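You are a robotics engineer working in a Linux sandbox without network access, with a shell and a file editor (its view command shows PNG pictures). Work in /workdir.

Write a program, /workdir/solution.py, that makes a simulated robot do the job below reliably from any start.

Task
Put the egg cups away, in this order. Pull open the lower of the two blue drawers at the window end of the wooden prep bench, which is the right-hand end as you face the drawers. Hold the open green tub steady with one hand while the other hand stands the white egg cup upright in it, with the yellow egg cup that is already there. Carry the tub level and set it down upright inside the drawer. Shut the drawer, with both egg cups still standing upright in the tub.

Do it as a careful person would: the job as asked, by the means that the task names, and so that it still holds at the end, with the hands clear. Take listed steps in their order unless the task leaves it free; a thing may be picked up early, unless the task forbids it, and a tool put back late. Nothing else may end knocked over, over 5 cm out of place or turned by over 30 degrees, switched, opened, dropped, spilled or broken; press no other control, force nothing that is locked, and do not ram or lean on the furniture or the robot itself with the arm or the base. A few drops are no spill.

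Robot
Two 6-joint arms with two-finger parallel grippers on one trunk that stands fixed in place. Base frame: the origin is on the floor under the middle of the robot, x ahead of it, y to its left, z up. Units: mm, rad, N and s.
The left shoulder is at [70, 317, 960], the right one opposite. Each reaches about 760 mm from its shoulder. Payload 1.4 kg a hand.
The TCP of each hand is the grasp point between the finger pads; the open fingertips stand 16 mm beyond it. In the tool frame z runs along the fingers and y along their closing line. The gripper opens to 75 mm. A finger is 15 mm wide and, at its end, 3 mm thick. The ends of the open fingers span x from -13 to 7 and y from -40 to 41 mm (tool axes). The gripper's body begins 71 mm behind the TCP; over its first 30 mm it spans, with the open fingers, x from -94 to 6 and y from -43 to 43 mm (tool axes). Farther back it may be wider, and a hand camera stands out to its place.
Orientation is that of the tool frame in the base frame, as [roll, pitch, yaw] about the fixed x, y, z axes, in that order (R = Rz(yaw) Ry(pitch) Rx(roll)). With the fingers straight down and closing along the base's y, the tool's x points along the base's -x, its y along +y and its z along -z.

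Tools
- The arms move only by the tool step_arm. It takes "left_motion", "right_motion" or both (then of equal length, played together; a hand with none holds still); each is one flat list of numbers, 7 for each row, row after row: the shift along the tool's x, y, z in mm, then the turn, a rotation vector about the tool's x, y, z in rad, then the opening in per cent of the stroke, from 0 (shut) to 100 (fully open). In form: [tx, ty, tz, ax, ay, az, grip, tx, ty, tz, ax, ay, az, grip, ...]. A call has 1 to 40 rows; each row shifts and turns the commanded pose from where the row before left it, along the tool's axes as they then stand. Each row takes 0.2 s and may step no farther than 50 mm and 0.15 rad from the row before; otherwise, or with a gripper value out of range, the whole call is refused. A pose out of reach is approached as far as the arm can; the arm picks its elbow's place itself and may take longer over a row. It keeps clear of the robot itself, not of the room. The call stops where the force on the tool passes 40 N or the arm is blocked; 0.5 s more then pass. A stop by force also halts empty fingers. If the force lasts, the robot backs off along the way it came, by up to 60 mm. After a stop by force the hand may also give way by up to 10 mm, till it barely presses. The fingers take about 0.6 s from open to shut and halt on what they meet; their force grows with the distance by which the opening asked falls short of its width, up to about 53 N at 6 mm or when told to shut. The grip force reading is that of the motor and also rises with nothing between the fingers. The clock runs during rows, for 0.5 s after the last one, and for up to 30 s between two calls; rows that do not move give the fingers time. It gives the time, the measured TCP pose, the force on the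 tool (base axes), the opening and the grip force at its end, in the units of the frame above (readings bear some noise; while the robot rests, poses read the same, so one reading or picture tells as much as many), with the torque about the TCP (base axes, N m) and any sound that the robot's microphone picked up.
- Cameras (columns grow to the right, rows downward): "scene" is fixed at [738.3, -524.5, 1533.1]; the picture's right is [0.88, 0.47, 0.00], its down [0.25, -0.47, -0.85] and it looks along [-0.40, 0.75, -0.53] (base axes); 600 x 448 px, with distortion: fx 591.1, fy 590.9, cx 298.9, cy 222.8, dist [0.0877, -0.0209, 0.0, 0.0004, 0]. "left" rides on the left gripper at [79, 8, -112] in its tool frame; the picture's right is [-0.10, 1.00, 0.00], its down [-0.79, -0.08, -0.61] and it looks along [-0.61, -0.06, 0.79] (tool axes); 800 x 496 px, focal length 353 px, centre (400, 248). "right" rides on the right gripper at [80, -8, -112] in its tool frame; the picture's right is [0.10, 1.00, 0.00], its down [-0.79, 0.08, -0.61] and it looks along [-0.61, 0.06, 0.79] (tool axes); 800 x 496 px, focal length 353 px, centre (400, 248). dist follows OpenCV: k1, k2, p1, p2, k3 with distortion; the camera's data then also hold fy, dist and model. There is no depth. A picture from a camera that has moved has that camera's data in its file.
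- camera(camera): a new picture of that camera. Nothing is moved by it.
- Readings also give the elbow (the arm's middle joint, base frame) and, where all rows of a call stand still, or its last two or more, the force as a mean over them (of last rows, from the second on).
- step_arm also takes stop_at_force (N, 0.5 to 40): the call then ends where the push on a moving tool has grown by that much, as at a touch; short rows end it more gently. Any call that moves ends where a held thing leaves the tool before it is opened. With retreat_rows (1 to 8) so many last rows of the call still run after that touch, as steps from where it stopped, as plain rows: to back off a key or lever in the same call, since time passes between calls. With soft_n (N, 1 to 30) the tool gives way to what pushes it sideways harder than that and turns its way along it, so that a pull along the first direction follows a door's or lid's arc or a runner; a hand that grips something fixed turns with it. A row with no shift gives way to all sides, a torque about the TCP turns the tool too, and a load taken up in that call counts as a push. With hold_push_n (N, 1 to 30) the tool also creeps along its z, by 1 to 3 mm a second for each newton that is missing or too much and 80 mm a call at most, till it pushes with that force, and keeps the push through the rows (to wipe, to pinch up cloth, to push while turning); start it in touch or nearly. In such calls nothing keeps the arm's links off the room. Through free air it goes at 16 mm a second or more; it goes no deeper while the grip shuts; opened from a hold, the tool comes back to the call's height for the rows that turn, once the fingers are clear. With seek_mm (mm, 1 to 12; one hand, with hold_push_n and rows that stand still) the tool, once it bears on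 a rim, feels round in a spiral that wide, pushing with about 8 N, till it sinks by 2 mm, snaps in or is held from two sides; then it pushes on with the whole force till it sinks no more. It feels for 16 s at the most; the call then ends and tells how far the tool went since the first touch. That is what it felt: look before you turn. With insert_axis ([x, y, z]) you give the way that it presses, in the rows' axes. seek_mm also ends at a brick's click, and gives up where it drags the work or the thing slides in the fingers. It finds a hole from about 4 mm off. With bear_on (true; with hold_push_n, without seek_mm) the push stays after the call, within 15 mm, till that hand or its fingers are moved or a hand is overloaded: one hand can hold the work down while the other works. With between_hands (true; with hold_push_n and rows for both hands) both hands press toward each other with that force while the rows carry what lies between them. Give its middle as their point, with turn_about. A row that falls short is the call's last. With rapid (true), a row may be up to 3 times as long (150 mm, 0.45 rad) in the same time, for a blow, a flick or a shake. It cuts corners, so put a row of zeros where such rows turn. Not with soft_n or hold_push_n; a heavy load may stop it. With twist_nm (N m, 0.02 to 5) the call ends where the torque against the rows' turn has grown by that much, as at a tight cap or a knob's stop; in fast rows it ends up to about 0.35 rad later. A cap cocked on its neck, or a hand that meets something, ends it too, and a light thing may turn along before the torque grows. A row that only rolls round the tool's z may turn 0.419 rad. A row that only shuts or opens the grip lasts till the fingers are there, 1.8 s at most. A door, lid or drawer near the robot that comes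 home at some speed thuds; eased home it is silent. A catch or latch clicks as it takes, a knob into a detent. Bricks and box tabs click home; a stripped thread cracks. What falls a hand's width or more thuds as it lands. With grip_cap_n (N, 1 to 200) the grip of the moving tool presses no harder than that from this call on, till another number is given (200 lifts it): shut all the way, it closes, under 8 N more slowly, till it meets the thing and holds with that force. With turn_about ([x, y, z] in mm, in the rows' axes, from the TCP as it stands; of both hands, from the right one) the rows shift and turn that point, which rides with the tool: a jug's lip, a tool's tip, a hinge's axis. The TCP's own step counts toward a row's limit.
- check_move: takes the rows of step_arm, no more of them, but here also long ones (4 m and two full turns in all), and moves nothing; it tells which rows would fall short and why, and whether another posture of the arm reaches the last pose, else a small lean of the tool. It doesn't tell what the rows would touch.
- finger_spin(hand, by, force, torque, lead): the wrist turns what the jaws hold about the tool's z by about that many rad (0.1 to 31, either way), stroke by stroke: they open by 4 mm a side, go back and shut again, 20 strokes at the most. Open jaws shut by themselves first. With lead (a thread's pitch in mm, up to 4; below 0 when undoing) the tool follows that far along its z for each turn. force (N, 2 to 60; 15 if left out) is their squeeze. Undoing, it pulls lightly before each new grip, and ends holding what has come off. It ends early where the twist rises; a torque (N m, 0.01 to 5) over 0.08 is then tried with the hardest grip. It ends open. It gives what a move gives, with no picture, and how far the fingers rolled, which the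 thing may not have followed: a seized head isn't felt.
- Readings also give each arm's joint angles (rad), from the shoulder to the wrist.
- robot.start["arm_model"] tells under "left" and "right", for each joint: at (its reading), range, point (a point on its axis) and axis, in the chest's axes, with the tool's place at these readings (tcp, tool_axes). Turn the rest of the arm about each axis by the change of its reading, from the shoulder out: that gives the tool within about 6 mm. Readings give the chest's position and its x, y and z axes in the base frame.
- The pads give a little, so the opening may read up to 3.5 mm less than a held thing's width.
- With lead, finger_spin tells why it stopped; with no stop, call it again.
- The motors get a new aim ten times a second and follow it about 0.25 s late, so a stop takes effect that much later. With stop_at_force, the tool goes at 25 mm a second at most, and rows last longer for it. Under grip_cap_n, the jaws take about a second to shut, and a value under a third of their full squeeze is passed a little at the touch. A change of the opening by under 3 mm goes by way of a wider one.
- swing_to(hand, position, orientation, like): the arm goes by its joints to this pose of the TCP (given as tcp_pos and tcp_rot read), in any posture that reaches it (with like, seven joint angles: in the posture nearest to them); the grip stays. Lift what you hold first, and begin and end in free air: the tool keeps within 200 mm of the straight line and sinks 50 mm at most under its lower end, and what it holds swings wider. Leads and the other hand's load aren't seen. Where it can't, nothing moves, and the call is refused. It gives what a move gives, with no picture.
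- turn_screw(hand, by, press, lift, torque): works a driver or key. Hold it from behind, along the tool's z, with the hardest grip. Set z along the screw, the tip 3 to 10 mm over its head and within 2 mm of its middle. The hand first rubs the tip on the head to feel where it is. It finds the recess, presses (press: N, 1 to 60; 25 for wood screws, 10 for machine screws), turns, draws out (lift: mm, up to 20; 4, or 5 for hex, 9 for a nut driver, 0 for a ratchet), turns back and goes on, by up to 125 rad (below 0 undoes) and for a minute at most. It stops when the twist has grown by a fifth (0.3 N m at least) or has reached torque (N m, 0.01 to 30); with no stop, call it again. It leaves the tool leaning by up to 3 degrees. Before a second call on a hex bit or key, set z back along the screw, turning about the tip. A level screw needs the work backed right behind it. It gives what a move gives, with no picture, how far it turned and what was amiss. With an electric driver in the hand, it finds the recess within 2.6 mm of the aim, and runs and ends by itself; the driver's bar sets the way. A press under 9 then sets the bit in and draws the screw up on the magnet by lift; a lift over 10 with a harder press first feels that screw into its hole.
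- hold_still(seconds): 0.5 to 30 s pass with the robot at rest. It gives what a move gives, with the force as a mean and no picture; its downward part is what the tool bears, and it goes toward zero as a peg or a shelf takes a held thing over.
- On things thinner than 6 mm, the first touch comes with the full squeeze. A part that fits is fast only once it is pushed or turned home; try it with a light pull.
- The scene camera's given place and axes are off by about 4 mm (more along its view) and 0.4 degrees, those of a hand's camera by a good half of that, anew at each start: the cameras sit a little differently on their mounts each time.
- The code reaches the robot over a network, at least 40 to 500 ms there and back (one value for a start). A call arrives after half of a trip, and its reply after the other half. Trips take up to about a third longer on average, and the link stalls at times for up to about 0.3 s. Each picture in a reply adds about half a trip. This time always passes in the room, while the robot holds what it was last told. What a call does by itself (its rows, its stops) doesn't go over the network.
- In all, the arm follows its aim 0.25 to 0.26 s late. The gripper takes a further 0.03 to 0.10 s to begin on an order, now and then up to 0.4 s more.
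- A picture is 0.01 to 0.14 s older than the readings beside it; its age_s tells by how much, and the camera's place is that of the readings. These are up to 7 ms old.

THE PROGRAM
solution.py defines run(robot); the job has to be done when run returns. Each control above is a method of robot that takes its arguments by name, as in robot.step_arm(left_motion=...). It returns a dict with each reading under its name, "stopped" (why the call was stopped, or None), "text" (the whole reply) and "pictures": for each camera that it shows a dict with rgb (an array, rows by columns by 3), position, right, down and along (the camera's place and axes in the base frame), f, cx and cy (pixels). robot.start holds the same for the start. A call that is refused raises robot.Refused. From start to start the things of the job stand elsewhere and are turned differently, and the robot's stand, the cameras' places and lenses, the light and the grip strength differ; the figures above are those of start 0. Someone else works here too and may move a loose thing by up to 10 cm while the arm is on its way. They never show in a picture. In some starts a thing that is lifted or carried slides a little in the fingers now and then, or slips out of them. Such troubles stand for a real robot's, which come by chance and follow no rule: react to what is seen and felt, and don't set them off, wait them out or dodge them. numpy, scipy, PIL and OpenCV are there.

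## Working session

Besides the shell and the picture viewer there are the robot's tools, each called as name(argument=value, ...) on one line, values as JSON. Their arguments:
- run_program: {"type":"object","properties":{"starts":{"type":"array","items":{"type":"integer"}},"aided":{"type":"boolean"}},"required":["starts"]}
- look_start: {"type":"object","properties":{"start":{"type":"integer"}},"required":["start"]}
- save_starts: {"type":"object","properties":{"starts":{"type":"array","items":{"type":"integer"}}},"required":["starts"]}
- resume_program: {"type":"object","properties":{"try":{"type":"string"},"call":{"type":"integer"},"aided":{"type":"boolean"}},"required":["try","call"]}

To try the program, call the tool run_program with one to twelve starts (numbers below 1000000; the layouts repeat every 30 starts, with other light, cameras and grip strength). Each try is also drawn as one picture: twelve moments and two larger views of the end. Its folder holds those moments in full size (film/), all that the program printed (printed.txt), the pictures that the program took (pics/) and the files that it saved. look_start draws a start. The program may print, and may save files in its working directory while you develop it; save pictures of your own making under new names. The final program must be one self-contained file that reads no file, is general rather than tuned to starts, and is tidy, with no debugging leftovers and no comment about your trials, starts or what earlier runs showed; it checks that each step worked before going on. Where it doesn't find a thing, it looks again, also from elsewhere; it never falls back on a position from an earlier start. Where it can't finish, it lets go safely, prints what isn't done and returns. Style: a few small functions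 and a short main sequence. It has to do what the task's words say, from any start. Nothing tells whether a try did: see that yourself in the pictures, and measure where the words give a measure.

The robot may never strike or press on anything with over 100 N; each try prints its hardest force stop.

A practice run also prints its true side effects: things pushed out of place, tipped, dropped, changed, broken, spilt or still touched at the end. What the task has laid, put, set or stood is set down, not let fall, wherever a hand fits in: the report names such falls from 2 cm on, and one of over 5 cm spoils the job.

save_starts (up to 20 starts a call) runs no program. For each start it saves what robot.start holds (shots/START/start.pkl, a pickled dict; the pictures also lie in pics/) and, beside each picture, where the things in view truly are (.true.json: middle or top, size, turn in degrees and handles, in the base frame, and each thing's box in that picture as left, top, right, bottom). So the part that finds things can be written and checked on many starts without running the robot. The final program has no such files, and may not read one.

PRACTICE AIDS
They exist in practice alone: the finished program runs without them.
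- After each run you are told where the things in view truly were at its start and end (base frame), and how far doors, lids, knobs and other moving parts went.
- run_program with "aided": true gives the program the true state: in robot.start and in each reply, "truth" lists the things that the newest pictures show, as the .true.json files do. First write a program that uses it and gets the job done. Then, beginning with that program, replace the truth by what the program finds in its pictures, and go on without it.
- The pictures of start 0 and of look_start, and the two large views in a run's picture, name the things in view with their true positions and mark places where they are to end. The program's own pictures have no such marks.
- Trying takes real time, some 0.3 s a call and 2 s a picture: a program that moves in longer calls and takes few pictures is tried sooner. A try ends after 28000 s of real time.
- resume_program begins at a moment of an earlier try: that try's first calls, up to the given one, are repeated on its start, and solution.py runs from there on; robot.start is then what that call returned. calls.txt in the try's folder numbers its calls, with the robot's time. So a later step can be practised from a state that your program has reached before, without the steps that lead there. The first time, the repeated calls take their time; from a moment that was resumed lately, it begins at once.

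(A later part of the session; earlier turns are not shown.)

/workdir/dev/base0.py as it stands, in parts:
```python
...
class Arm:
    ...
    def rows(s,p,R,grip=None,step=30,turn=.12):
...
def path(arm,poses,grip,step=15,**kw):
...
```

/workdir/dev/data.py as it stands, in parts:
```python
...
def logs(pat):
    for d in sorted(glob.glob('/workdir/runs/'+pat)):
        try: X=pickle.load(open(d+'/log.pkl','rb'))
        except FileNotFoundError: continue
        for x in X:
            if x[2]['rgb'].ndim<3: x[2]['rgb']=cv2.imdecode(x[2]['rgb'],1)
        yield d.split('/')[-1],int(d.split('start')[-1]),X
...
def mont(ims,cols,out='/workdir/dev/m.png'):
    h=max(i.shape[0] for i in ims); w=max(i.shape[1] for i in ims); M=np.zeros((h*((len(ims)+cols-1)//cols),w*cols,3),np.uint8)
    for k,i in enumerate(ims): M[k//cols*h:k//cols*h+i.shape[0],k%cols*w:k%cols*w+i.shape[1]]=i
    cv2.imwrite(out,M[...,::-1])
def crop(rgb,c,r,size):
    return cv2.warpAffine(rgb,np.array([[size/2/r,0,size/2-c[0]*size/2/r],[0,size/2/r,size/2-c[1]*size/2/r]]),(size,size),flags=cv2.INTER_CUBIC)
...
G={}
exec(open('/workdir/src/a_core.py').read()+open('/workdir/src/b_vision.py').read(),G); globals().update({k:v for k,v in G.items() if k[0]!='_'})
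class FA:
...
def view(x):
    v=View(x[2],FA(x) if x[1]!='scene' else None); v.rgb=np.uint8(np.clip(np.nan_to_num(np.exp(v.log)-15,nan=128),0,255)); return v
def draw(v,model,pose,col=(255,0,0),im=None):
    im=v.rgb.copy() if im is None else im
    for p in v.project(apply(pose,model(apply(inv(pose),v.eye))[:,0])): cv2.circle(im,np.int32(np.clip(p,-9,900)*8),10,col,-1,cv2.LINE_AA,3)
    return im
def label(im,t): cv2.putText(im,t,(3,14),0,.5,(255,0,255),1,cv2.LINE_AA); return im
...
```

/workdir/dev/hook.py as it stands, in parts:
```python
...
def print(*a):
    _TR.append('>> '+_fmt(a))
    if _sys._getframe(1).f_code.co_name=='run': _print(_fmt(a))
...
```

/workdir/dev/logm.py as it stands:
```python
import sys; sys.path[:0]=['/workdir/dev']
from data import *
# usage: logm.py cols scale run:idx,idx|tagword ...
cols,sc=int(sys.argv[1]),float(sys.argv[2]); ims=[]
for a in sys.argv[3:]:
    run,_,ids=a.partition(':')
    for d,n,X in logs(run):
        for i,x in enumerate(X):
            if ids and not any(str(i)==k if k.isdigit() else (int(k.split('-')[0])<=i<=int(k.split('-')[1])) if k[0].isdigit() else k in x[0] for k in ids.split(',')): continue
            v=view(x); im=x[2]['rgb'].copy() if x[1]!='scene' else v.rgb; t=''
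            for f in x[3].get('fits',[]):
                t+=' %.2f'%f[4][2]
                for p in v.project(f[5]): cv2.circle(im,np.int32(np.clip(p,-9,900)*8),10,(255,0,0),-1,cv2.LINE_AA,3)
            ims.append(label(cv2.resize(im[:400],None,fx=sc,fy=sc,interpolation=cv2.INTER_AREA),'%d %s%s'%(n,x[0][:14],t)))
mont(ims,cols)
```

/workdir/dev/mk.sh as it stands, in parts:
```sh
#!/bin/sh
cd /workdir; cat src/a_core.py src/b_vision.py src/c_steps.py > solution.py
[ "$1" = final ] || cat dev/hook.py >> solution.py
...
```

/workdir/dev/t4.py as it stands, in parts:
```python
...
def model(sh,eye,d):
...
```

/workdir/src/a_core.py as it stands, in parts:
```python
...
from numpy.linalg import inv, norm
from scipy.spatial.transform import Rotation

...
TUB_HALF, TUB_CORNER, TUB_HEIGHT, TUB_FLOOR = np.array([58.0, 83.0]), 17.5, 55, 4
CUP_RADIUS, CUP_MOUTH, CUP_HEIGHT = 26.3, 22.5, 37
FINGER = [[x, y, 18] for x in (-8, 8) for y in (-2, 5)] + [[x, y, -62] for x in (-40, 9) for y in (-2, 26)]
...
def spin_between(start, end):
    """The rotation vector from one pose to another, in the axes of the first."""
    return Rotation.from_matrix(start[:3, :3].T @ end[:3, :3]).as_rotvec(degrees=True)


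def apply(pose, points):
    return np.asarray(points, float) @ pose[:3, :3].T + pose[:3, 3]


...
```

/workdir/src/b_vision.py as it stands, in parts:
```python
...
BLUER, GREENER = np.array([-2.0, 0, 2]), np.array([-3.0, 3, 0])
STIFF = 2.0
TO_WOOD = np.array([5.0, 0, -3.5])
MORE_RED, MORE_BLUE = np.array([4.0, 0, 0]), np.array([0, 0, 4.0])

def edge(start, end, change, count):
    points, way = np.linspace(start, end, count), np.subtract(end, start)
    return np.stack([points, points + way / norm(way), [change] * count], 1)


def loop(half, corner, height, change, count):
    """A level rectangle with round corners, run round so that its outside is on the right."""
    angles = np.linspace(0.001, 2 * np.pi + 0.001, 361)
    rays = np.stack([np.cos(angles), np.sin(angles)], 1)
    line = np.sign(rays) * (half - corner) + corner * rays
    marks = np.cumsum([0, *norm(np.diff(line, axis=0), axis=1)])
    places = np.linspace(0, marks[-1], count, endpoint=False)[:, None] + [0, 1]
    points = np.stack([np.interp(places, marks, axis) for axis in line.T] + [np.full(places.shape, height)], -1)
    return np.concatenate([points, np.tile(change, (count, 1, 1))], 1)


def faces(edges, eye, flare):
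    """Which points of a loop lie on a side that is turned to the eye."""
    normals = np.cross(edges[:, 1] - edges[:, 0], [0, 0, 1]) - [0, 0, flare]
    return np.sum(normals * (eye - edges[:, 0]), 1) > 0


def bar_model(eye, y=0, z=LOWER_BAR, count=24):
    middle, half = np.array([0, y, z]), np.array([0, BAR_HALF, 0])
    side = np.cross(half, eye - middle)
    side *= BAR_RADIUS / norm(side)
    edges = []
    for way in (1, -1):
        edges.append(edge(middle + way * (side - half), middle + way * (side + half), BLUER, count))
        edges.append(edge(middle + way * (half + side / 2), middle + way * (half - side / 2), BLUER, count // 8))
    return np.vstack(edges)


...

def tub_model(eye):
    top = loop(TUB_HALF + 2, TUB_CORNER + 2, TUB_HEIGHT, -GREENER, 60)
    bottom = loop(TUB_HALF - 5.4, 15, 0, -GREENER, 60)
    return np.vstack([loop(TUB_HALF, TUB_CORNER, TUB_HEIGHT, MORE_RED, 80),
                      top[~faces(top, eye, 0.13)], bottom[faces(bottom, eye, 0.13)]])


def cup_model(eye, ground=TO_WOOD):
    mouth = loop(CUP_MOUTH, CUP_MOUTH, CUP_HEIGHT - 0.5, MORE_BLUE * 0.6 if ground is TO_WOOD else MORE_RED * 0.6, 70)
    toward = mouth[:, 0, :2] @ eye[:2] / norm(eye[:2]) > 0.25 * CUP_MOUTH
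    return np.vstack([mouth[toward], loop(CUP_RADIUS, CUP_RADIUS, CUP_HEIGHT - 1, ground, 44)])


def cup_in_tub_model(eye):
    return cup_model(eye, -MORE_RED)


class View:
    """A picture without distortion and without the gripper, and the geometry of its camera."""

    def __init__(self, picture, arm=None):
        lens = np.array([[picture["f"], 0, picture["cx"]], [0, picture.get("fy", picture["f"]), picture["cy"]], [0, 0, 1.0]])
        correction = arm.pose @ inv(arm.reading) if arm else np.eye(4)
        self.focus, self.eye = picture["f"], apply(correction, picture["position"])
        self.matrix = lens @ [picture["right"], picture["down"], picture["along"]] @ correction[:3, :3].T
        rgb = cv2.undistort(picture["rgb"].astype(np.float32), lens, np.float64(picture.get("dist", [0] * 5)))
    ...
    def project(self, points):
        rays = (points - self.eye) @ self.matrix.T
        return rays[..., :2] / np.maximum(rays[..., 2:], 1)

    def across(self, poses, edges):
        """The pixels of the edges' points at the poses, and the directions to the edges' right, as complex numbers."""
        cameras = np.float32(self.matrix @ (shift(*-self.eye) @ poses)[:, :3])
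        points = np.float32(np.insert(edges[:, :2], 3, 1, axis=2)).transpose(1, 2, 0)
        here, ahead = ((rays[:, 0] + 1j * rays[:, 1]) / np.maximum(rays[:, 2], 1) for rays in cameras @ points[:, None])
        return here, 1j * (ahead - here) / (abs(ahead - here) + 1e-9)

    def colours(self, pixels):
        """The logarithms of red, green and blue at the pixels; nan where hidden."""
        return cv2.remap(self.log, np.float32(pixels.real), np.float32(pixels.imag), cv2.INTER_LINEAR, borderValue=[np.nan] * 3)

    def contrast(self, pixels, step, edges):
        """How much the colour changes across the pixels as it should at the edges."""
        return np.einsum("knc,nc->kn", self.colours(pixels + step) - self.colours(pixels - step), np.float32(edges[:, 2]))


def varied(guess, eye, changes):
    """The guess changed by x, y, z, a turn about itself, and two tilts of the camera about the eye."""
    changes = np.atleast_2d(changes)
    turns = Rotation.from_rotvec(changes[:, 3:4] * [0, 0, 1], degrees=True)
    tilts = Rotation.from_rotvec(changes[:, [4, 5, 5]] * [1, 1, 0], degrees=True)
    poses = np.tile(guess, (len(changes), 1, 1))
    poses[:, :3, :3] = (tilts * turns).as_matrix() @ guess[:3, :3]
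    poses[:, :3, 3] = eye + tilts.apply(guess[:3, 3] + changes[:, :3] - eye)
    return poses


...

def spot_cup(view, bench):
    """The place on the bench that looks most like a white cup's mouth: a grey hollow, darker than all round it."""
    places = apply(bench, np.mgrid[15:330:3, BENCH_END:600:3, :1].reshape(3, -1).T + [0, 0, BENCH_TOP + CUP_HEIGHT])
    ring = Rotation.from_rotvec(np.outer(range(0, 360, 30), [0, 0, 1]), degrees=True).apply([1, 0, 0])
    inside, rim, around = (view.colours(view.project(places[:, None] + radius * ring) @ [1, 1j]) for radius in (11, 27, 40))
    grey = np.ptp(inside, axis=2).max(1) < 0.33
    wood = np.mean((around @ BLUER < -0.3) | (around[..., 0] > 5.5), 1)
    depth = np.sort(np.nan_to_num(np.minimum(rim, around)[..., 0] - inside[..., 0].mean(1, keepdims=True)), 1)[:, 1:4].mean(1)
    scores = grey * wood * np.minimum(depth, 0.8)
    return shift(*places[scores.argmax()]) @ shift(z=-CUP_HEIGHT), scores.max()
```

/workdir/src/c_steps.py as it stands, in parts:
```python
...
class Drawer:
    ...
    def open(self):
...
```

```bash
cd /workdir && cat > dev/tr.sh <<'E'
#!/bin/sh
# usage: tr.sh run from to : compact trace
sed -n "${2:-1},${3:-999}p" /workdir/runs/$1/trace.txt | sed -e 's/  */ /g' -e 's/\[ /[/g' -e 's/ \]/]/g' -e 's/_model//' -e 's/<retry//' -e 's/hand out of reach, approached as far as the arm can/SHORT/' -e 's/\.0 / /g' -e 's/lag \[[^]]*\] //' | cut -c1-${4:-170}
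E
chmod +x dev/tr.sh; dev/tr.sh 010_start10 22
```

```text
 #17 45 r go<slide_from_above<open [431 -329 726] w 59.8 
 #18 [pic 4 right] egg[698, 172, 898] t0 y119 lau[620, -130, 907] t0 y90 egg[635, -155, 902] t0 y90.0
 #19 47.5 r go<slide<slide_from_above [446 -330 686] w 59.8 
 #20 49.3 r grip<slide<slide_from_above [446 -342 686] w 12.5 
 #21 52.6 r press<slide<slide_from_above [387 -341 688] w 12.6 
 #22 54.8 r press<slide<slide_from_above [389 -342 688] w 12.3 
>> pulled 335.55 12.30
 #23 56.4 r grip<slide<slide_from_above [390 -332 688] w 37.4 
 #24 58.7 r slide<slide_from_above<open [343 -326 782] w 37.4 
 #25 62.3 r go<open [306 -302 1054] w 37.4 
 #26 [pic 5 right] egg[698, 172, 898] t0 y119 lau[620, -130, 907] t0 y90 egg[635, -155, 902] t0 y90.0
 #27 [pic 6 scene] egg[698, 172, 898] t0 y119 lau[620, -130, 907] t0 y90 egg[635, -155, 902] t0 y90.0
 fit tub q 1.00 seen [618.4 -142.6 876.2] head -1.1 lean 0.3 d [-22.1 11.7 -3.8]
 #28 66.7 r go<pinch_tub<fetch_tub [554 -155 1038] w 29.5 
 #29 [pic 7 right] egg[698, 172, 898] t0 y119 lau[620, -130, 907] t0 y90 egg[635, -155, 902] t0 y90.0
 fit tub q 0.81 seen [619.6 -131.6 878.2] head 3.8 lean 2.8 d [-2.4 13.4 -1.8]
 #30 69.7 r go<pinch_tub<fetch_tub [625 -203 988] w 29.5 
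 #31 [pic 8 right] egg[698, 172, 898] t0 y119 lau[620, -130, 907] t0 y90 egg[635, -155, 902] t0 y90.0
 fit tub q 0.82 seen [618.7 -147.3 875.4] head 3.5 lean 0.6 d [-3.7 -7.3 -4.6]
 #32 73.3 r go<pinch_tub<fetch_tub [639 -210 930] w 29.5 
 #33 74.9 r grip<pinch_tub<fetch_tub [639 -210 929] w 2.1 
>> pitch 48 width 2.10
 #34 [pic 9 right] egg[698, 172, 898] t0 y119 lau[619, -130, 910] t2 y91 egg[634, -155, 904] t2 y92.0
 fit tub q 0.57 seen [623.1 -138.3 883.2] head 4.3 lean 1.4 d [0.6 1.8 3.3]
>> track 0.57 [0.7 1.8 3.3] [1.3 -0.4 0.5] lean 1.38
 #35 77.5 r go<carry<fetch_tub [638 -210 950] w 2.1 
 #36 [pic 10 right] egg[698, 172, 898] t0 y119 lau[617, -130, 931] t2 y91 egg[632, -155, 925] t2 y92.0
 fit tub q 0.57 seen [620.8 -138.3 904.2] head 4.2 lean 1.3 d [0.3 2.1 3.5]
>> track 0.57 [0.4 2.1 3.5] [1.4 -0.4 0.5] lean 1.28
 #37 82.3 r go<carry<fetch_tub [518 -65 950] w 2.1 
 #38 83.3 r go<carry<fetch_tub [515 -61 950] w 2.1 
 #39 [pic 11 right] egg[698, 172, 898] t0 y119 lau[451, -15, 932] t3 y127 egg[478, -26, 926] t3 y128.0
 fit tub q 0.62 seen [450.2 -8.9 904.1] head 41.1 lean 1.4 d [0.1 1.8 3.3]
>> track 0.62 [1.2 1.3 3.3] [1.5 -0.6 1.] lean 1.45
 #40 87.2 l go<find_cup<fetch_cup [491 157 1081] w 75 
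 #41 [pic 12 left] egg[698, 172, 898] t0 y119 lau[451, -15, 933] t3 y127 egg[478, -26, 926] t3 y128.0
>> spot [676. 161.4 880.] 0.65
 #42 90.5 l go<fetch_cup [623 174 1004] w 75 
 #43 [pic 13 left] egg[698, 172, 898] t0 y119 lau[451, -15, 933] t3 y127 egg[478, -26, 926] t3 y128.0
>> spot [676. 167.4 880.] 0.70
 fit cup q 0.74 seen [676.5 166.1 886.3] head 0 lean 0.8 d [0.5 -1.3 6.3]
 #44 93.5 l go<fetch_cup [687 167 966] w 75 
 #45 [pic 14 left] egg[698, 172, 898] t0 y119 lau[451, -15, 933] t3 y127 egg[478, -26, 927] t3 y128.0
>> spot [679. 167.4 880.] 0.36
 fit cup q 0.70 seen [675.1 167.1 886.1] head 0 lean 0.6 d [-3.9 -0.3 6.1]
>> spare 33.59
 #46 97.2 l go<fetch_cup [690 173 926] w 75 
 #47 [pic 15 left] egg[698, 172, 898] t0 y119 lau[451, -14, 933] t3 y127 egg[477, -26, 927] t3 y128.0
 #48 100.1 l grip<fetch_cup [691 173 925] w 52.6 
 #49 102.5 l go<carry<fetch_cup [656 181 982] w 52.6 
 #50 103.5 l go<carry<fetch_cup [650 181 996] w 52.6 
 #51 [pic 16 left] egg[658, 181, 963] t1 y120 lau[451, -14, 934] t3 y127 egg[477, -26, 927] t3 y128.0
 #52 [pic 17 right] egg[658, 181, 963] t1 y120 lau[451, -14, 934] t3 y127 egg[477, -25, 927] t3 y128.0
 fit tub q 0.64 seen [450. -8.4 905.3] head 41.5 lean 1.4 d [-0.1 2.4 4.5]
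>> track 0.64 [1.4 1.9 4.5] [1.4 -0.8 1.3] lean 1.42
 #53 109.2 l go<carry<stand_cup [372 85 1079] w 52.6 
 #54 110.2 l go<carry<stand_cup [368 85 1069] w 52.6 
 #55 [pic 18 left] egg[373, 86, 1035] t1 y94 lau[451, -14, 934] t3 y127 egg[477, -25, 927] t3 y128.0
 fit tub q 0.70 seen [444.1 -34.3 898.8] head 33.6 lean 2.2 d [-6. -23.5 -1.9]
 #56 113.9 l go<carry<stand_cup [442 22 1019] w 52.6 
 #57 [pic 19 left] egg[446, 23, 985] t2 y88 lau[451, -14, 934] t3 y127 egg[477, -25, 928] t3 y128.0
 fit tub q 0.65 seen [432.1 -12.6 901.8] head 40.8 lean 1 d [-18. -1.8 1.]
 #58 117.3 l go<carry<stand_cup [434 8 977] w 52.6 
 #59 118.3 l go<carry<stand_cup [434 9 970] w 52.6 
 #60 [pic 20 left] egg[438, 11, 936] t2 y88 lau[451, -14, 934] t3 y127 egg[477, -25, 928] t3 y128.0
 fit tub q 0.86 seen [445.4 -8.4 902.6] head 40.9 lean 0.6 d [-4.6 2.3 1.8]
 #61 121.6 l press<stand_cup [438 5 960] w 52.6 
 #62 123.8 l press<stand_cup [438 4 960] w 52.6 
>> down [9.1 -0.7 4.8]
 #63 125.4 l grip<stand_cup [438 4 960] w 61.5 
 #64 128.3 l stand_cup [431 11 1011] w 61.5 
 #65 130.3 l go<stand_cup [396 21 1074] w 61.5 
 #66 [pic 21 left] egg[442, 7, 928] t1 y91 lau[452, -16, 932] t2 y127 egg[480, -28, 926] t2 y127.0
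 fit tub q 0.78 seen [462.4 -10.5 893.4] head 40.3 lean 2.4 d [12.3 0.3 -7.3]
 fit cup_in_tub q 0.85 seen [487.8 -22.7 898.9] head 40.3 lean 2.4 d [9.3 6.7 0.4]
 fit cup_in_tub q 0.74 seen [446.3 9.9 896.1] head 40.3 lean 2.4 d [10.6 -11. 0.4]
>> cups [11.4 -26. 4.5] 0.85 [0.9 25.8 3.7] 0.74
 #67 135.4 l go<stand_cup [303 308 1056] w 61.5 
 #68 [pic 22 right] egg[442, 7, 928] t1 y91 lau[452, -16, 932] t2 y127 egg[479, -28, 926] t2 y127.0
 fit tub q 0.68 seen [451.9 -9.5 903.9] head 41.3 lean 0.7 d [1.8 1.3 3.1]
>> track 0.68 [2.2 -0.2 3.1] [0.5 -1.2 1.2] lean 0.69
 #69 143.2 r go<carry<stow_tub [458 -242 676] w 2.1 
 #70 144.3 r go<carry<stow_tub [469 -243 670] w 2.1 
 #71 [pic 23 right] egg[463, -139, 642] t2 y50 lau[456, -163, 648] t2 y87 egg[470, -190, 643] t2 y86.0
 fit tub q 0.62 seen [454.6 -175.8 617.] head 0.1 lean 1.9 d [0.5 2.2 3.1]
>> track 0.62 [0.5 2.2 3.1] [1.4 -1. 0.4] lean 1.93
 #72 147.7 r press<stow_tub [467 -242 646] w 2.1 
 #73 149.5 r press<stow_tub [467 -240 646] w 2.1 
>> down [0.8 3. -6.9]
 #74 151.1 r grip<stow_tub [467 -241 646] w 24.2 
 #75 154.2 r stow_tub [446 -239 745] w 24.2 
 #76 156.4 r go<stow_tub [417 -153 784] w 24.2 
 #77 [pic 24 right] egg[462, -137, 620] t0 y50 lau[454, -161, 625] t0 y87 egg[468, -188, 620] t0 y86.0
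 fit tub q 0.96 seen [445.7 -158.1 591.1] head -1.3 lean 3.2 d [-4.9 19.8 -6.9]
 fit cup_in_tub q 1.00 seen [459.7 -186.7 594.4] head -1.3 lean 3.2 d [14.7 -3.5 0.4]
 fit cup_in_tub q 0.99 seen [451.4 -135.5 597.3] head -1.3 lean 3.2 d [5.1 -18.2 0.3]
>> cups [14.8 -28.1 4.] 1.00 [5.5 23. 5.] 0.99
 #78 161.7 r go<stow_tub [307 -302 1050] w 24.2 
 #79 165.8 r go<slide_from_above<shut [371 -329 733] w 60.2 
 #80 166.8 r go<slide_from_above<shut [375 -329 728] w 60.2 
 #81 [pic 25 right] egg[462, -137, 620] t0 y50 lau[454, -161, 625] t0 y87 egg[468, -188, 620] t0 y86.0
 #82 169.3 r go<slide<slide_from_above [388 -329 684] w 60.2 
 #83 171.1 r grip<slide<slide_from_above [387 -342 684] w 12.6 
 #84 174.3 r press<slide<slide_from_above [438 -341 683] w 12.4 
 #85 176.6 r press<slide<slide_from_above [438 -342 683] w 12.4 the right forearm leant on something, up to 4 N
>> pulled 285.05 12.40
 #86 178.2 r grip<slide<slide_from_above [437 -334 683] w 37.4 the right forearm leant on something, up to 11 N
 #87 180.4 r slide<slide_from_above<shut [417 -328 784] w 37.4 
 #88 182.8 r shut [414 -327 912] w 37.4 
 #89 188.7 r go<slide_from_above<shut [250 -130 707] w 37.4 
 #90 189.7 r go<slide_from_above<shut [248 -135 699] w 37.4 
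 #91 [pic 26 right] egg[510, -137, 620] t0 y50 lau[503, -161, 625] t0 y87 egg[517, -188, 620] t0 y86.0
 #92 192.2 r go<slide<slide_from_above [250 -136 656] w 37 
 #93 193.8 r grip<slide<slide_from_above [251 -134 656] w 11.5 
 #94 202.4 r press<slide<slide_from_above [527 -140 659] w 11.7 stopped in row 38 (right hand): the force on the tool passed its limit at 40 N (the readings are from afte
 #95 203.4 r press<slide<slide_from_above [526 -140 659] w 11.6 stops so far: 1, the hardest at 40 N
>> pulled 9.92 11.60
 #96 205 r grip<slide<slide_from_above [529 -141 658] w 36.5 stops so far: 1, the hardest at 40 N
 #97 207.3 r slide<slide_from_above<shut [447 -133 722] w 36.5 stops so far: 1, the hardest at 40 N
 #98 [pic 27 right] egg[799, -137, 620] t0 y50 lau[791, -161, 625] t0 y87 egg[805, -188, 620] t0 y86.0
 fit bench q 0.86 seen [512.6 -149.8 -1.9] head -1.4 lean 0.6 d [-7.9 3.6 -1.9]
 #99 212.9 r go<shut [311 -299 1059] w 36.5 stops so far: 1, the hardest at 40 N
```

```bash
cd /workdir && python dev/logm.py 3 0.55 '010_start10:7,8,9,14,15,16,18,19,20,21,25,26'; ls runs/010_start10/film; grep -h leant runs/0*/trace.txt | cut -c1-200
```

```text
00_0s.png
01_21s.png
02_35s.png
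03_55s.png
04_63s.png
05_82s.png
06_97s.png
07_117s.png
08_131s.png
09_162s.png
10_180s.png
11_213s.png
  #85 176.6 r press<slide<slide_from_above [ 438 -342  683] lag [ -3.  -13.7   3.7] w 12.4  the right forearm leant on something, up to 4 N
  #86 178.2 r grip<slide<slide_from_above [ 437 -334  683] lag [-3.7 -6.   3.6] w 37.4  the right forearm leant on something, up to 11 N
```

View /workdir/dev/m.png

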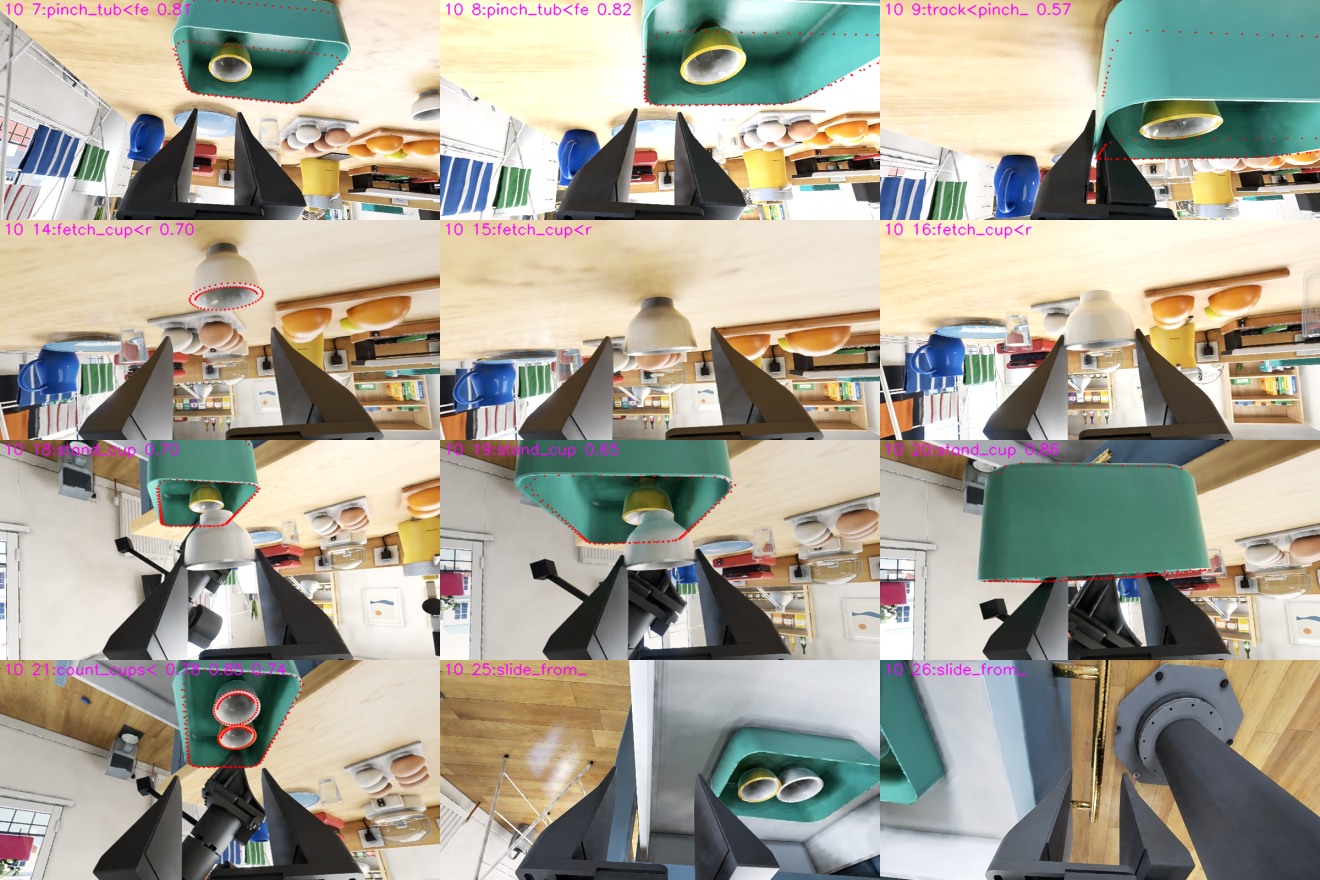

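```bash
cd /workdir && python - <<'E'
import sys; sys.path[:0]=['/workdir/dev']
from data import *
ims=[cv2.imread('runs/010_start10/film/%s.png'%f)[...,::-1] for f in('10_180s',)]
for pat,ids in(('010_start10',(15,16)),('009*',(12,))):
  for d,n,X in logs(pat):
    for i in ids:
        v=view(X[i]); a=FA(X[i]); c=v.project(apply(a.pose,[0,0,0])); ims.append(crop(X[i][2]['rgb'],c-[0,40],110,440)); print(c)
mont(ims,2)
E
sed -n 84,87p runs/010_start10/calls.txt | cut -c1-300
```

```text
[397.4 235.2]
[397.7 234.9]
[401.2 234.8]
84 174.3 s step_arm
85 176.6 s step_arm
86 178.2 s step_arm
87 180.4 s step_arm
```

View /workdir/dev/m.png

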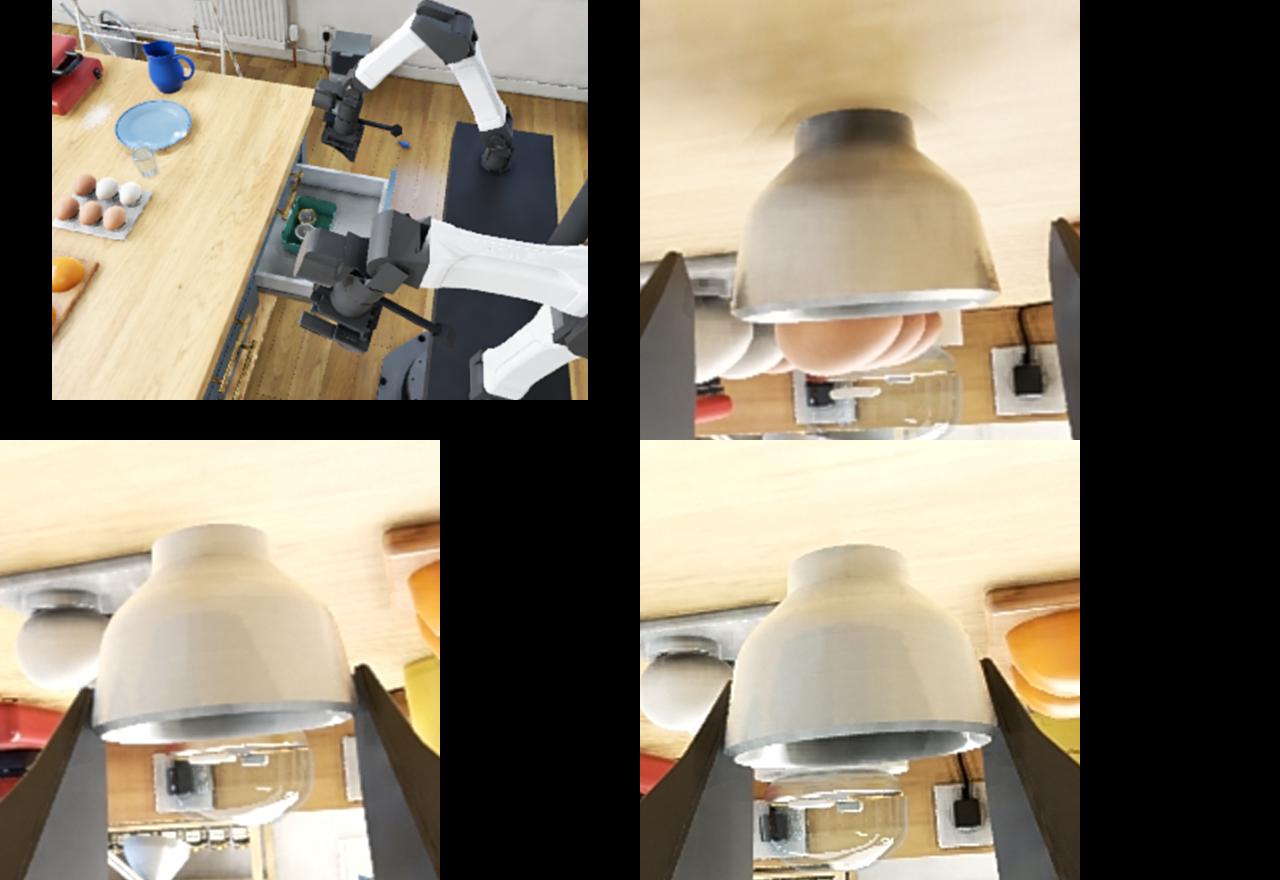

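```bash
cd /workdir && python - <<'E'
s=open('src/b_vision.py').read()
i=s.index('def varied'); j=s.index('def spot_cup')
s=s[:i]+'''def varied(guess, pivot, changes):
    """The guess changed by x, y, z, a turn about itself, and two tilts about the pivot."""
    changes = np.atleast_2d(changes)
    turns = Rotation.from_rotvec(changes[:, 3:4] * [0, 0, 1], degrees=True)
    tilts = Rotation.from_rotvec(changes[:, [4, 5, 5]] * [1, 1, 0], degrees=True)
    poses = np.tile(guess, (len(changes), 1, 1))
    poses[:, :3, :3] = (tilts * turns).as_matrix() @ guess[:3, :3]
    poses[:, :3, 3] = pivot + tilts.apply(guess[:3, 3] + changes[:, :3] - pivot)
    return poses


def fit(view, model, guess, spread, grain, pivot=None):
    """Search round the guess, from the grain in mm down to pixels, then snap the model to the edges.

    Gives the pose as seen, that pose without tilt and change of height, and the share of edges that match."""
    random, spread, best = np.random.default_rng(0), np.array(spread, float), np.zeros((1, 6))

    def posed(changes):
        return varied(guess, view.eye if pivot is None else pivot, changes * spread)

    def drawn(change, edges):
        """The edges' pixels and normals, and how far each of the six changes moves them across."""
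        pixels, normals = view.across(posed(change + 0.02 * np.eye(7, 6, -1)), edges)
        return pixels[0], normals[0], ((pixels[1:] - pixels[0]) * normals[0].conj()).real / 0.02

    for stage, blur in enumerate([1, 0.7, 0.5, 0.4, 0.3, 0.22, 0.16, 0.1]):
        eye = apply(inv(posed(best[0])[0]), view.eye)
        edges = model(eye)
        scale = view.focus / norm(edges[:, 0].mean(0) - eye)
        width = float(max(grain * blur * scale, 1.2))
        pixels, _, slopes = drawn(best[0], edges)
        slopes = slopes[:, ~np.isnan(view.colours(pixels[None])[0, :, 0])] / (KW * width)
        scatter = inv(slopes @ slopes.T / max(slopes.shape[1], 1) + KP * np.eye(6)) if stage else np.eye(6)
        steps = random.multivariate_normal(np.zeros(6), scatter, 900 if stage else 6000)
        trials = np.vstack([best, random.choice(best, len(steps)) + steps])
        pixels, normals = view.across(posed(trials), edges)
        scores = np.nan_to_num(np.tanh(view.contrast(pixels, width * normals, edges))).mean(1)
        best = trials[np.argsort(0.004 * np.sum(trials ** 2, 1) - scores)[:30]]

    change = best[0]
    for reach in np.array([4, 2, 1, 1]) * np.clip(width / 3, 0.7, 2.5) + 0.5:
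        edges, steps = model(apply(inv(posed(change)[0]), view.eye)), np.linspace(-reach, reach, 21)
        pixels, normals, slopes = drawn(change, edges)
        profiles = view.contrast(pixels + steps[:, None] * normals, max(1, 0.6 * scale) * normals, edges)
        shown, profiles = ~np.isnan(profiles).any(0), np.nan_to_num(profiles)
        weights = np.clip(profiles - 0.7 * profiles.max(0), 0, None) + 1e-9
        misses, sure = steps @ weights / weights.sum(0), shown & (profiles.max(0) > 0.25)
        for _ in range(3):
            trust = sure / (1 + (3 * misses / reach) ** 2)
            step = inv(slopes * trust @ slopes.T + STIFF * np.eye(6)) @ (slopes * trust @ misses - STIFF * change)
            change, misses = change + step, misses - step @ slopes
    matches = np.sum(sure & (abs(misses) < max(1.5, 1.2 * scale))) / max(shown.sum(), 0.35 * len(edges))
    return (*posed(change * [[1] * 6, [1, 1, 0, 1, 0, 0]]), matches)


'''+s[j:]
s=s.replace('STIFF = 2.0','STIFF = 2.0; KW, KP = 0.5, 2')
open('src/b_vision.py','w').write(s)
E
cat > dev/refit.py <<'E'
import sys,time; sys.path[:0]=['/workdir/dev']
from data import *
# usage: refit.py modelname runglob 'stmt' ['stmt' ...] : replays logged fits
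name=sys.argv[1]; rows=[]
for pat in sys.argv[2].split(','):
  for d,n,X in logs(pat):
    for i,x in enumerate(X):
        for f in x[3].get('fits',[]):
            if f[0]==name+'_model' and len(f)==6:
                v=view(x); q=[f[4][2]]
                for st in sys.argv[3:]:
                    exec(st,G); q.append(G['fit'](v,G[f[0]],f[1],f[2],f[3])[2])
                if max(q)>.3: rows.append(('%s/%d'%(d[1:3]+'_'+str(n),i),q))
Q=np.array([q for _,q in rows]); print(len(Q),'mean',' '.join('%.3f'%m for m in Q.mean(0)),'bad',(Q<Q.max(1,keepdims=True)-.07).sum(0))
print(' | '.join(t+' '+' '.join('%d'%(100*k) for k in q) for t,q in rows if np.ptp(q)>.07))
E
time python dev/refit.py tub '009*,010_start7,010_start10' 'KW,KP=.5,2' 'KW,KP=1,2' 'KW,KP=.3,1' 'KW,KP=.7,.7'
```

```text
34 mean 0.824 0.822 0.824 0.832 0.823 bad [3 4 3 2 4]
09_3/13 65 62 66 73 64 | 09_3/16 72 64 67 73 65 | 10_7/10 87 75 76 76 75 | 10_7/16 86 75 76 76 76 | 10_10/7 80 97 81 98 98 | 10_10/19 64 77 77 77 77
real	1m4.442s
user	1m9.275s
sys	0m4.144s
```

```bash
cd /workdir && cat > dev/z10.py <<'E'
import sys,time; sys.path[:0]=['/workdir/dev']
from data import *
ims=[]
for a in sys.argv[1:]:
  pat,ids=a.split(':')
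  for d,n,X in logs(pat):
    for i in map(int,ids.split(',')):
        x=X[i]; v=view(x); f=x[3]['fits'][0]; m=G[f[0]]; s,_,q=G['fit'](v,m,f[1],f[2],f[3]); im=x[2]['rgb'].copy()
        e=m(apply(inv(s),v.eye)); p,nn=v.across(s[None],e); c=v.contrast(p,1.5*nn,e)[0]
        for pp,cc in zip(p[0],c):
            if cc==cc: cv2.circle(im,np.int32(np.array([pp.real,pp.imag])*8),12,(255,255,0) if cc>.25 else (255,0,0),-1,cv2.LINE_AA,3)
        ims.append(label(im[:300,150:790].copy(),'%s/%d %.2f %s %s'%(n,i,q,(s-f[1])[:3,3],spin_between(f[1],s))))
mont(ims,2)
E
python dev/z10.py 010_start7:10,16 010_start10:7,8,18,19 009*:13,16
```

```text
(no output)
```

View /workdir/dev/m.png

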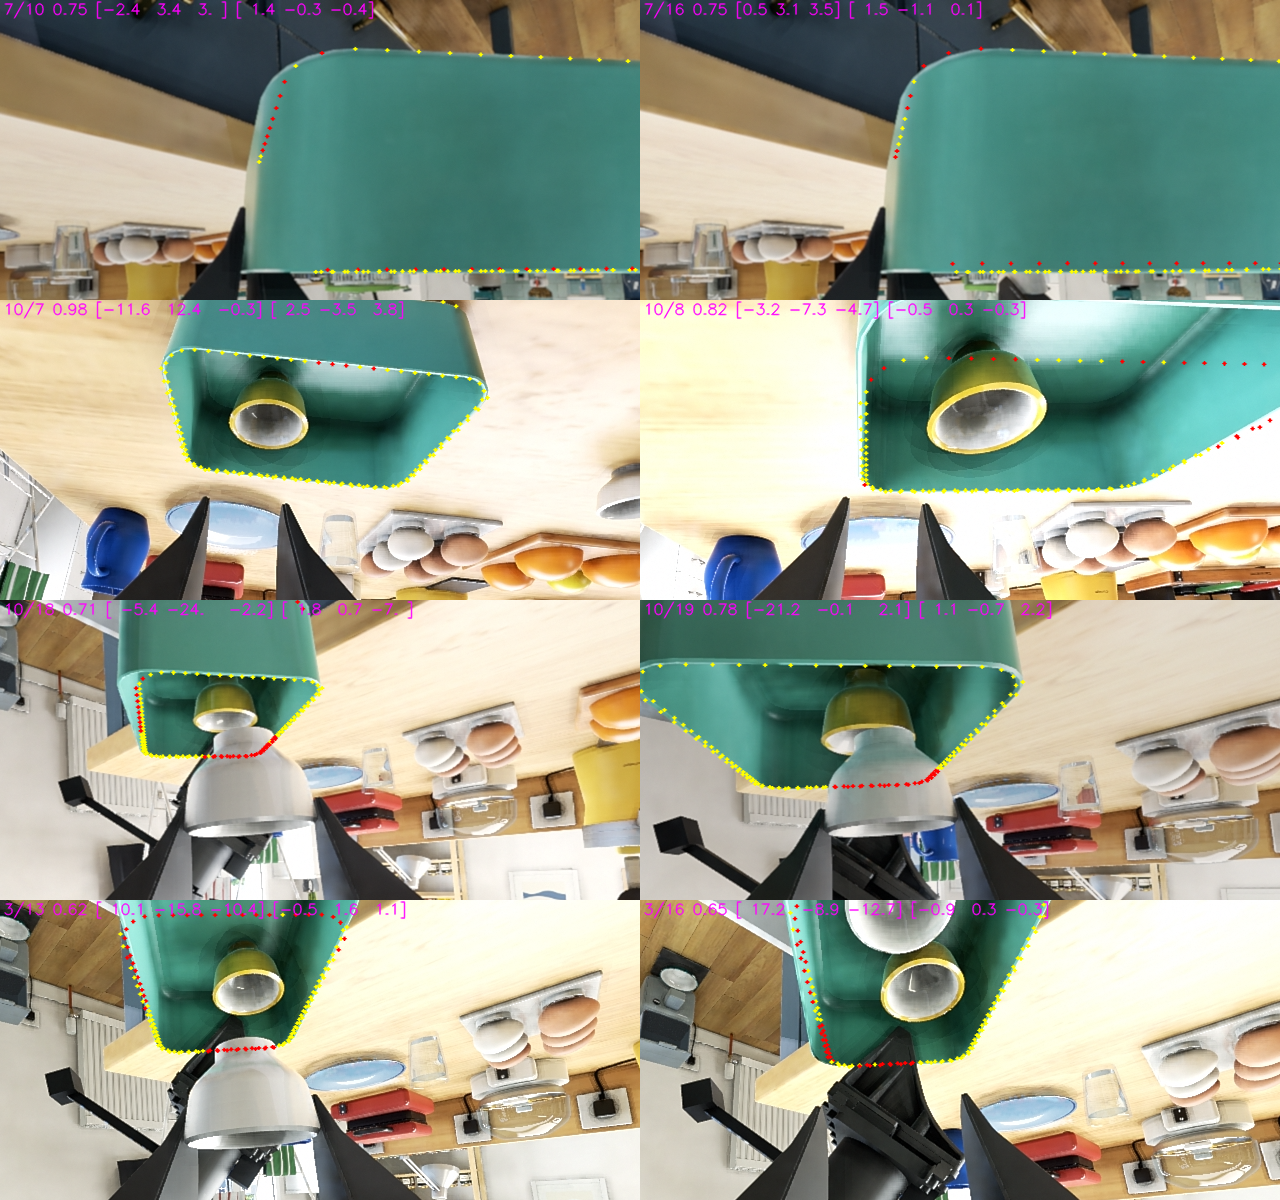

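```bash
cd /workdir && python - <<'E'
s=open('src/b_vision.py').read()
i=s.index('def edge('); j=s.index('def bar_model')
s=s[:i]+'''def edge(start, end, change, count):
    points, way = np.linspace(start, end, count), np.subtract(end, start)
    return np.stack([points, points + way / norm(way), [change] * count], 1)


def loop(half, corner, height):
    """Points round a level rectangle with round corners."""
    angles = np.linspace(0, 2 * np.pi, 48, endpoint=False) + np.pi / 48
    rays = np.stack([np.cos(angles), np.sin(angles)], 1)
    return np.insert(np.sign(rays) * (half - corner) + corner * rays, 2, height, axis=1)


def outline(points, eye, change, count):
    """The outline of a convex thing as the eye sees it, at even steps, with the outside on its right."""
    rays = (points - eye) / norm(points - eye, axis=1)[:, None]
    axis = rays.mean(0)
    right = np.cross(axis, [0, 0, 1])
    flat = rays @ np.transpose([right, np.cross(right, axis)]) / (rays @ axis)[:, None]
    order = ConvexHull(flat).vertices
    order = [*order, order[0]]
    marks = np.cumsum([0, *norm(np.diff(rays[order], axis=0), axis=1)])
    places = (np.arange(count)[:, None] + [0, 0.2]) * marks[-1] / count
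    line = np.stack([np.interp(places, marks, column) for column in points[order].T], -1)
    return np.concatenate([line, np.tile(change, (count, 1, 1))], 1)


def near_side(edges, eye):
    """The edges of a level loop that are turned to the eye."""
    return edges[np.sum(np.cross(edges[:, 1] - edges[:, 0], [0, 0, 1]) * (eye - edges[:, 0]), 1) > 0]


'''+s[j:]
i=s.index('def tub_model'); j=s.index('class View')
s=s[:i]+'''def tub_model(eye):
    shell = np.vstack([loop(TUB_HALF + 2, TUB_CORNER + 2, TUB_HEIGHT), loop(TUB_HALF - 5.4, 15, 0)])
    mouth = outline(loop(TUB_HALF, TUB_CORNER, TUB_HEIGHT), eye, MORE_RED, 70)
    return np.vstack([outline(shell, eye, -GREENER, 110), near_side(mouth, eye)])


def cup_model(eye, ground=TO_WOOD):
    bowl = outline(np.vstack([loop(radius, radius, z) for radius, z in CUP_BOWL]), eye, ground, 60)
    foot = outline(np.vstack([loop(CUP_FOOT, CUP_FOOT, z) for z in (0, 9)]), eye, ground, 24)
    mouth = outline(loop(CUP_MOUTH, CUP_MOUTH, CUP_HEIGHT - 0.5), eye, 0.6 * MORE_BLUE, 40)
    steep = eye[2] > 0.7 * norm(eye[:2])
    return np.vstack([bowl[bowl[:, 0, 2] > 12], foot[foot[:, 0, 2] < (-1 if steep else 4)], near_side(mouth, eye)])


def cup_in_tub_model(eye):
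    rim = outline(loop(CUP_RADIUS, CUP_RADIUS, CUP_HEIGHT - 1), eye, -MORE_RED, 44)
    return np.vstack([rim, near_side(outline(loop(CUP_MOUTH, CUP_MOUTH, CUP_HEIGHT - 0.5), eye, 0.6 * MORE_RED, 50), eye)])


'''+s[j:]
s=s.replace('TO_WOOD = np.array([5.0, 0, -3.5])','TO_WOOD = np.array([7.0, 0, -4])')
open('src/b_vision.py','w').write(s)
s=open('src/a_core.py').read()
s=s.replace('from scipy.spatial.transform','from scipy.spatial import ConvexHull\nfrom scipy.spatial.transform')
s=s.replace('CUP_RADIUS, CUP_MOUTH, CUP_HEIGHT = 26.3, 22.5, 37','CUP_RADIUS, CUP_MOUTH, CUP_FOOT, CUP_HEIGHT = 26.3, 22.5, 11.8, 37\nCUP_BOWL = (13, 8.5), (18.5, 12), (22, 16), (24.3, 22), (CUP_RADIUS, 36)')
open('src/a_core.py','w').write(s)
E
time python dev/refit.py tub '009*,010_start7,010_start10' 'KW,KP=.5,2' 'KW,KP=1,2' 'KW,KP=.3,1' ; python dev/z10.py 010_start10:13,14,18,19,20,21 009*:9,16
```

```text
34 mean 0.824 0.765 0.756 0.768 bad [ 3 14 18 14]
09_3/6 100 90 90 91 | 09_3/13 65 54 54 54 | 09_3/16 72 67 64 75 | 10_7/8 92 85 78 87 | 10_7/9 92 90 79 82 | 10_7/10 87 68 73 73 | 10_7/16 86 51 77 73 | 10_7/17 66 70 58 70 | 10_7/19 90 79 77 80 | 10_7/20 80 87 87 86 | 10_7/21 77 68 69 68 | 10_7/22 93 92 80 95 | 10_10/7 80 96 94 96 | 10_10/9 56 48 39 39 | 10_10/10 56 40 37 37 | 10_10/11 61 41 43 41 | 10_10/17 64 42 42 41 | 10_10/20 85 73 75 71 | 10_10/21 77 86 86 86 | 10_10/22 67 44 49 46 | 10_10/23 61 56 44 44
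real	0m53.652s
user	0m56.163s
sys	0m3.615s
```

View /workdir/dev/m.png

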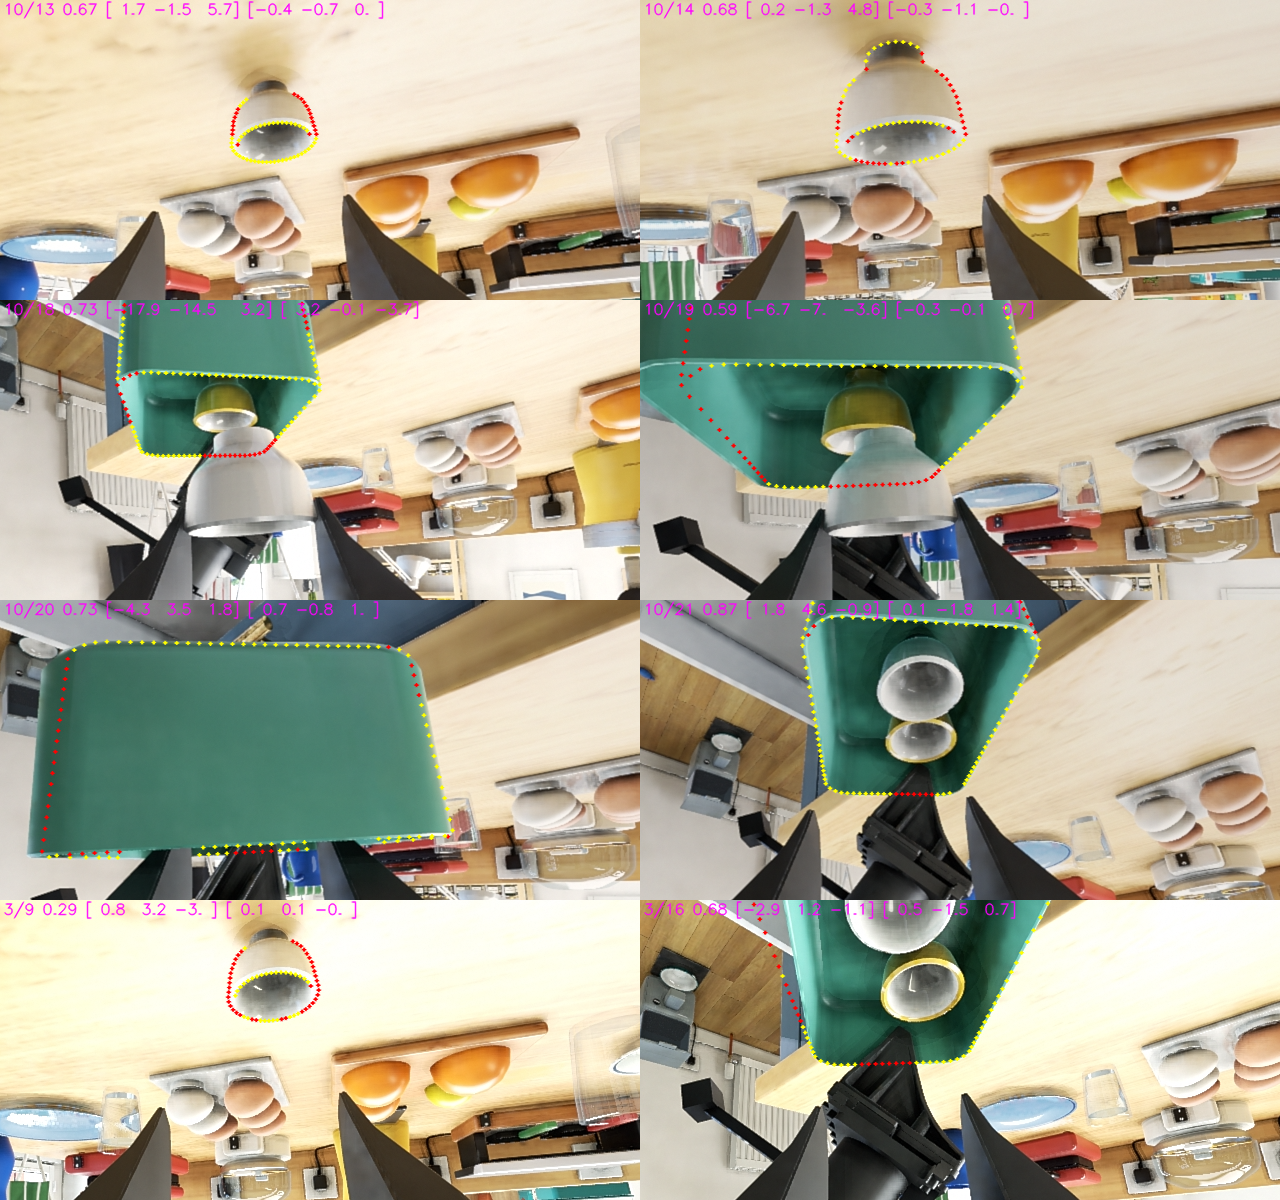

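```bash
cd /workdir && cat > dev/z11.py <<'E'
import sys,time; sys.path[:0]=['/workdir/dev']
from data import *
from scipy.optimize import least_squares
V=[]
for pat,ids in(('010_start10',(7,9,18,19,20,23,24)),('010_start7',(6,7,8,10,17,18,19,22))):
  for d,n,X in logs(pat):
    for i in ids:
        x=X[i]
        if not x[3].get('fits') or x[3]['fits'][0][0]!='tub_model' or x[1]=='scene': continue
        V.append((n,i,x,view(x),x[3]['fits'][0][4][0]))
def mk(p):
    ins,cb,ct,zb=p
    def m(eye):
        shell=np.vstack([loop(TUB_HALF+2,ct,55),loop(TUB_HALF+2-ins,cb,zb)])
        return np.vstack([outline(shell,eye,-GREENER,110),near_side(outline(loop(TUB_HALF,ct-2,55),eye,MORE_RED,70),eye)])
    return m
for p in[(7.4,15,19.5,0),(5.5,15,19.5,0),(5,15,20,2),(5.5,12,16,0),(4,15,19.5,2)]:
    q=[fit(v,mk(p),g,[10,10,8,3,3,3],10)[2] for n,i,x,v,g in V]; print(p,'%.3f'%np.mean(q),[int(100*k) for k in q])
ims=[]
for n,i,x,v,g in V[1:5]+V[8:10]:
    m=mk((5.5,15,19.5,0)); s,_,q=fit(v,m,g,[10,10,8,3,3,3],10); ims.append(label(draw(v,m,s,im=x[2]['rgb'].copy())[:300,150:790].copy(),'%d/%d %.2f'%(n,i,q)))
mont(ims,2)
E
python dev/z11.py
```

```text
(7.4, 15, 19.5, 0) 0.781 [94, 79, 66, 83, 67, 55, 97, 95, 95, 63, 62, 70, 72, 80, 87]
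(5.5, 15, 19.5, 0) 0.779 [97, 75, 77, 84, 71, 46, 98, 96, 98, 64, 60, 65, 72, 75, 83]
(5, 15, 20, 2) 0.813 [98, 92, 77, 84, 83, 46, 98, 100, 100, 65, 60, 65, 70, 81, 95]
(5.5, 12, 16, 0) 0.768 [88, 75, 76, 83, 81, 45, 94, 100, 100, 61, 58, 61, 67, 82, 75]
(4, 15, 19.5, 2) 0.797 [96, 77, 76, 82, 80, 51, 95, 100, 97, 81, 60, 66, 67, 74, 85]
```

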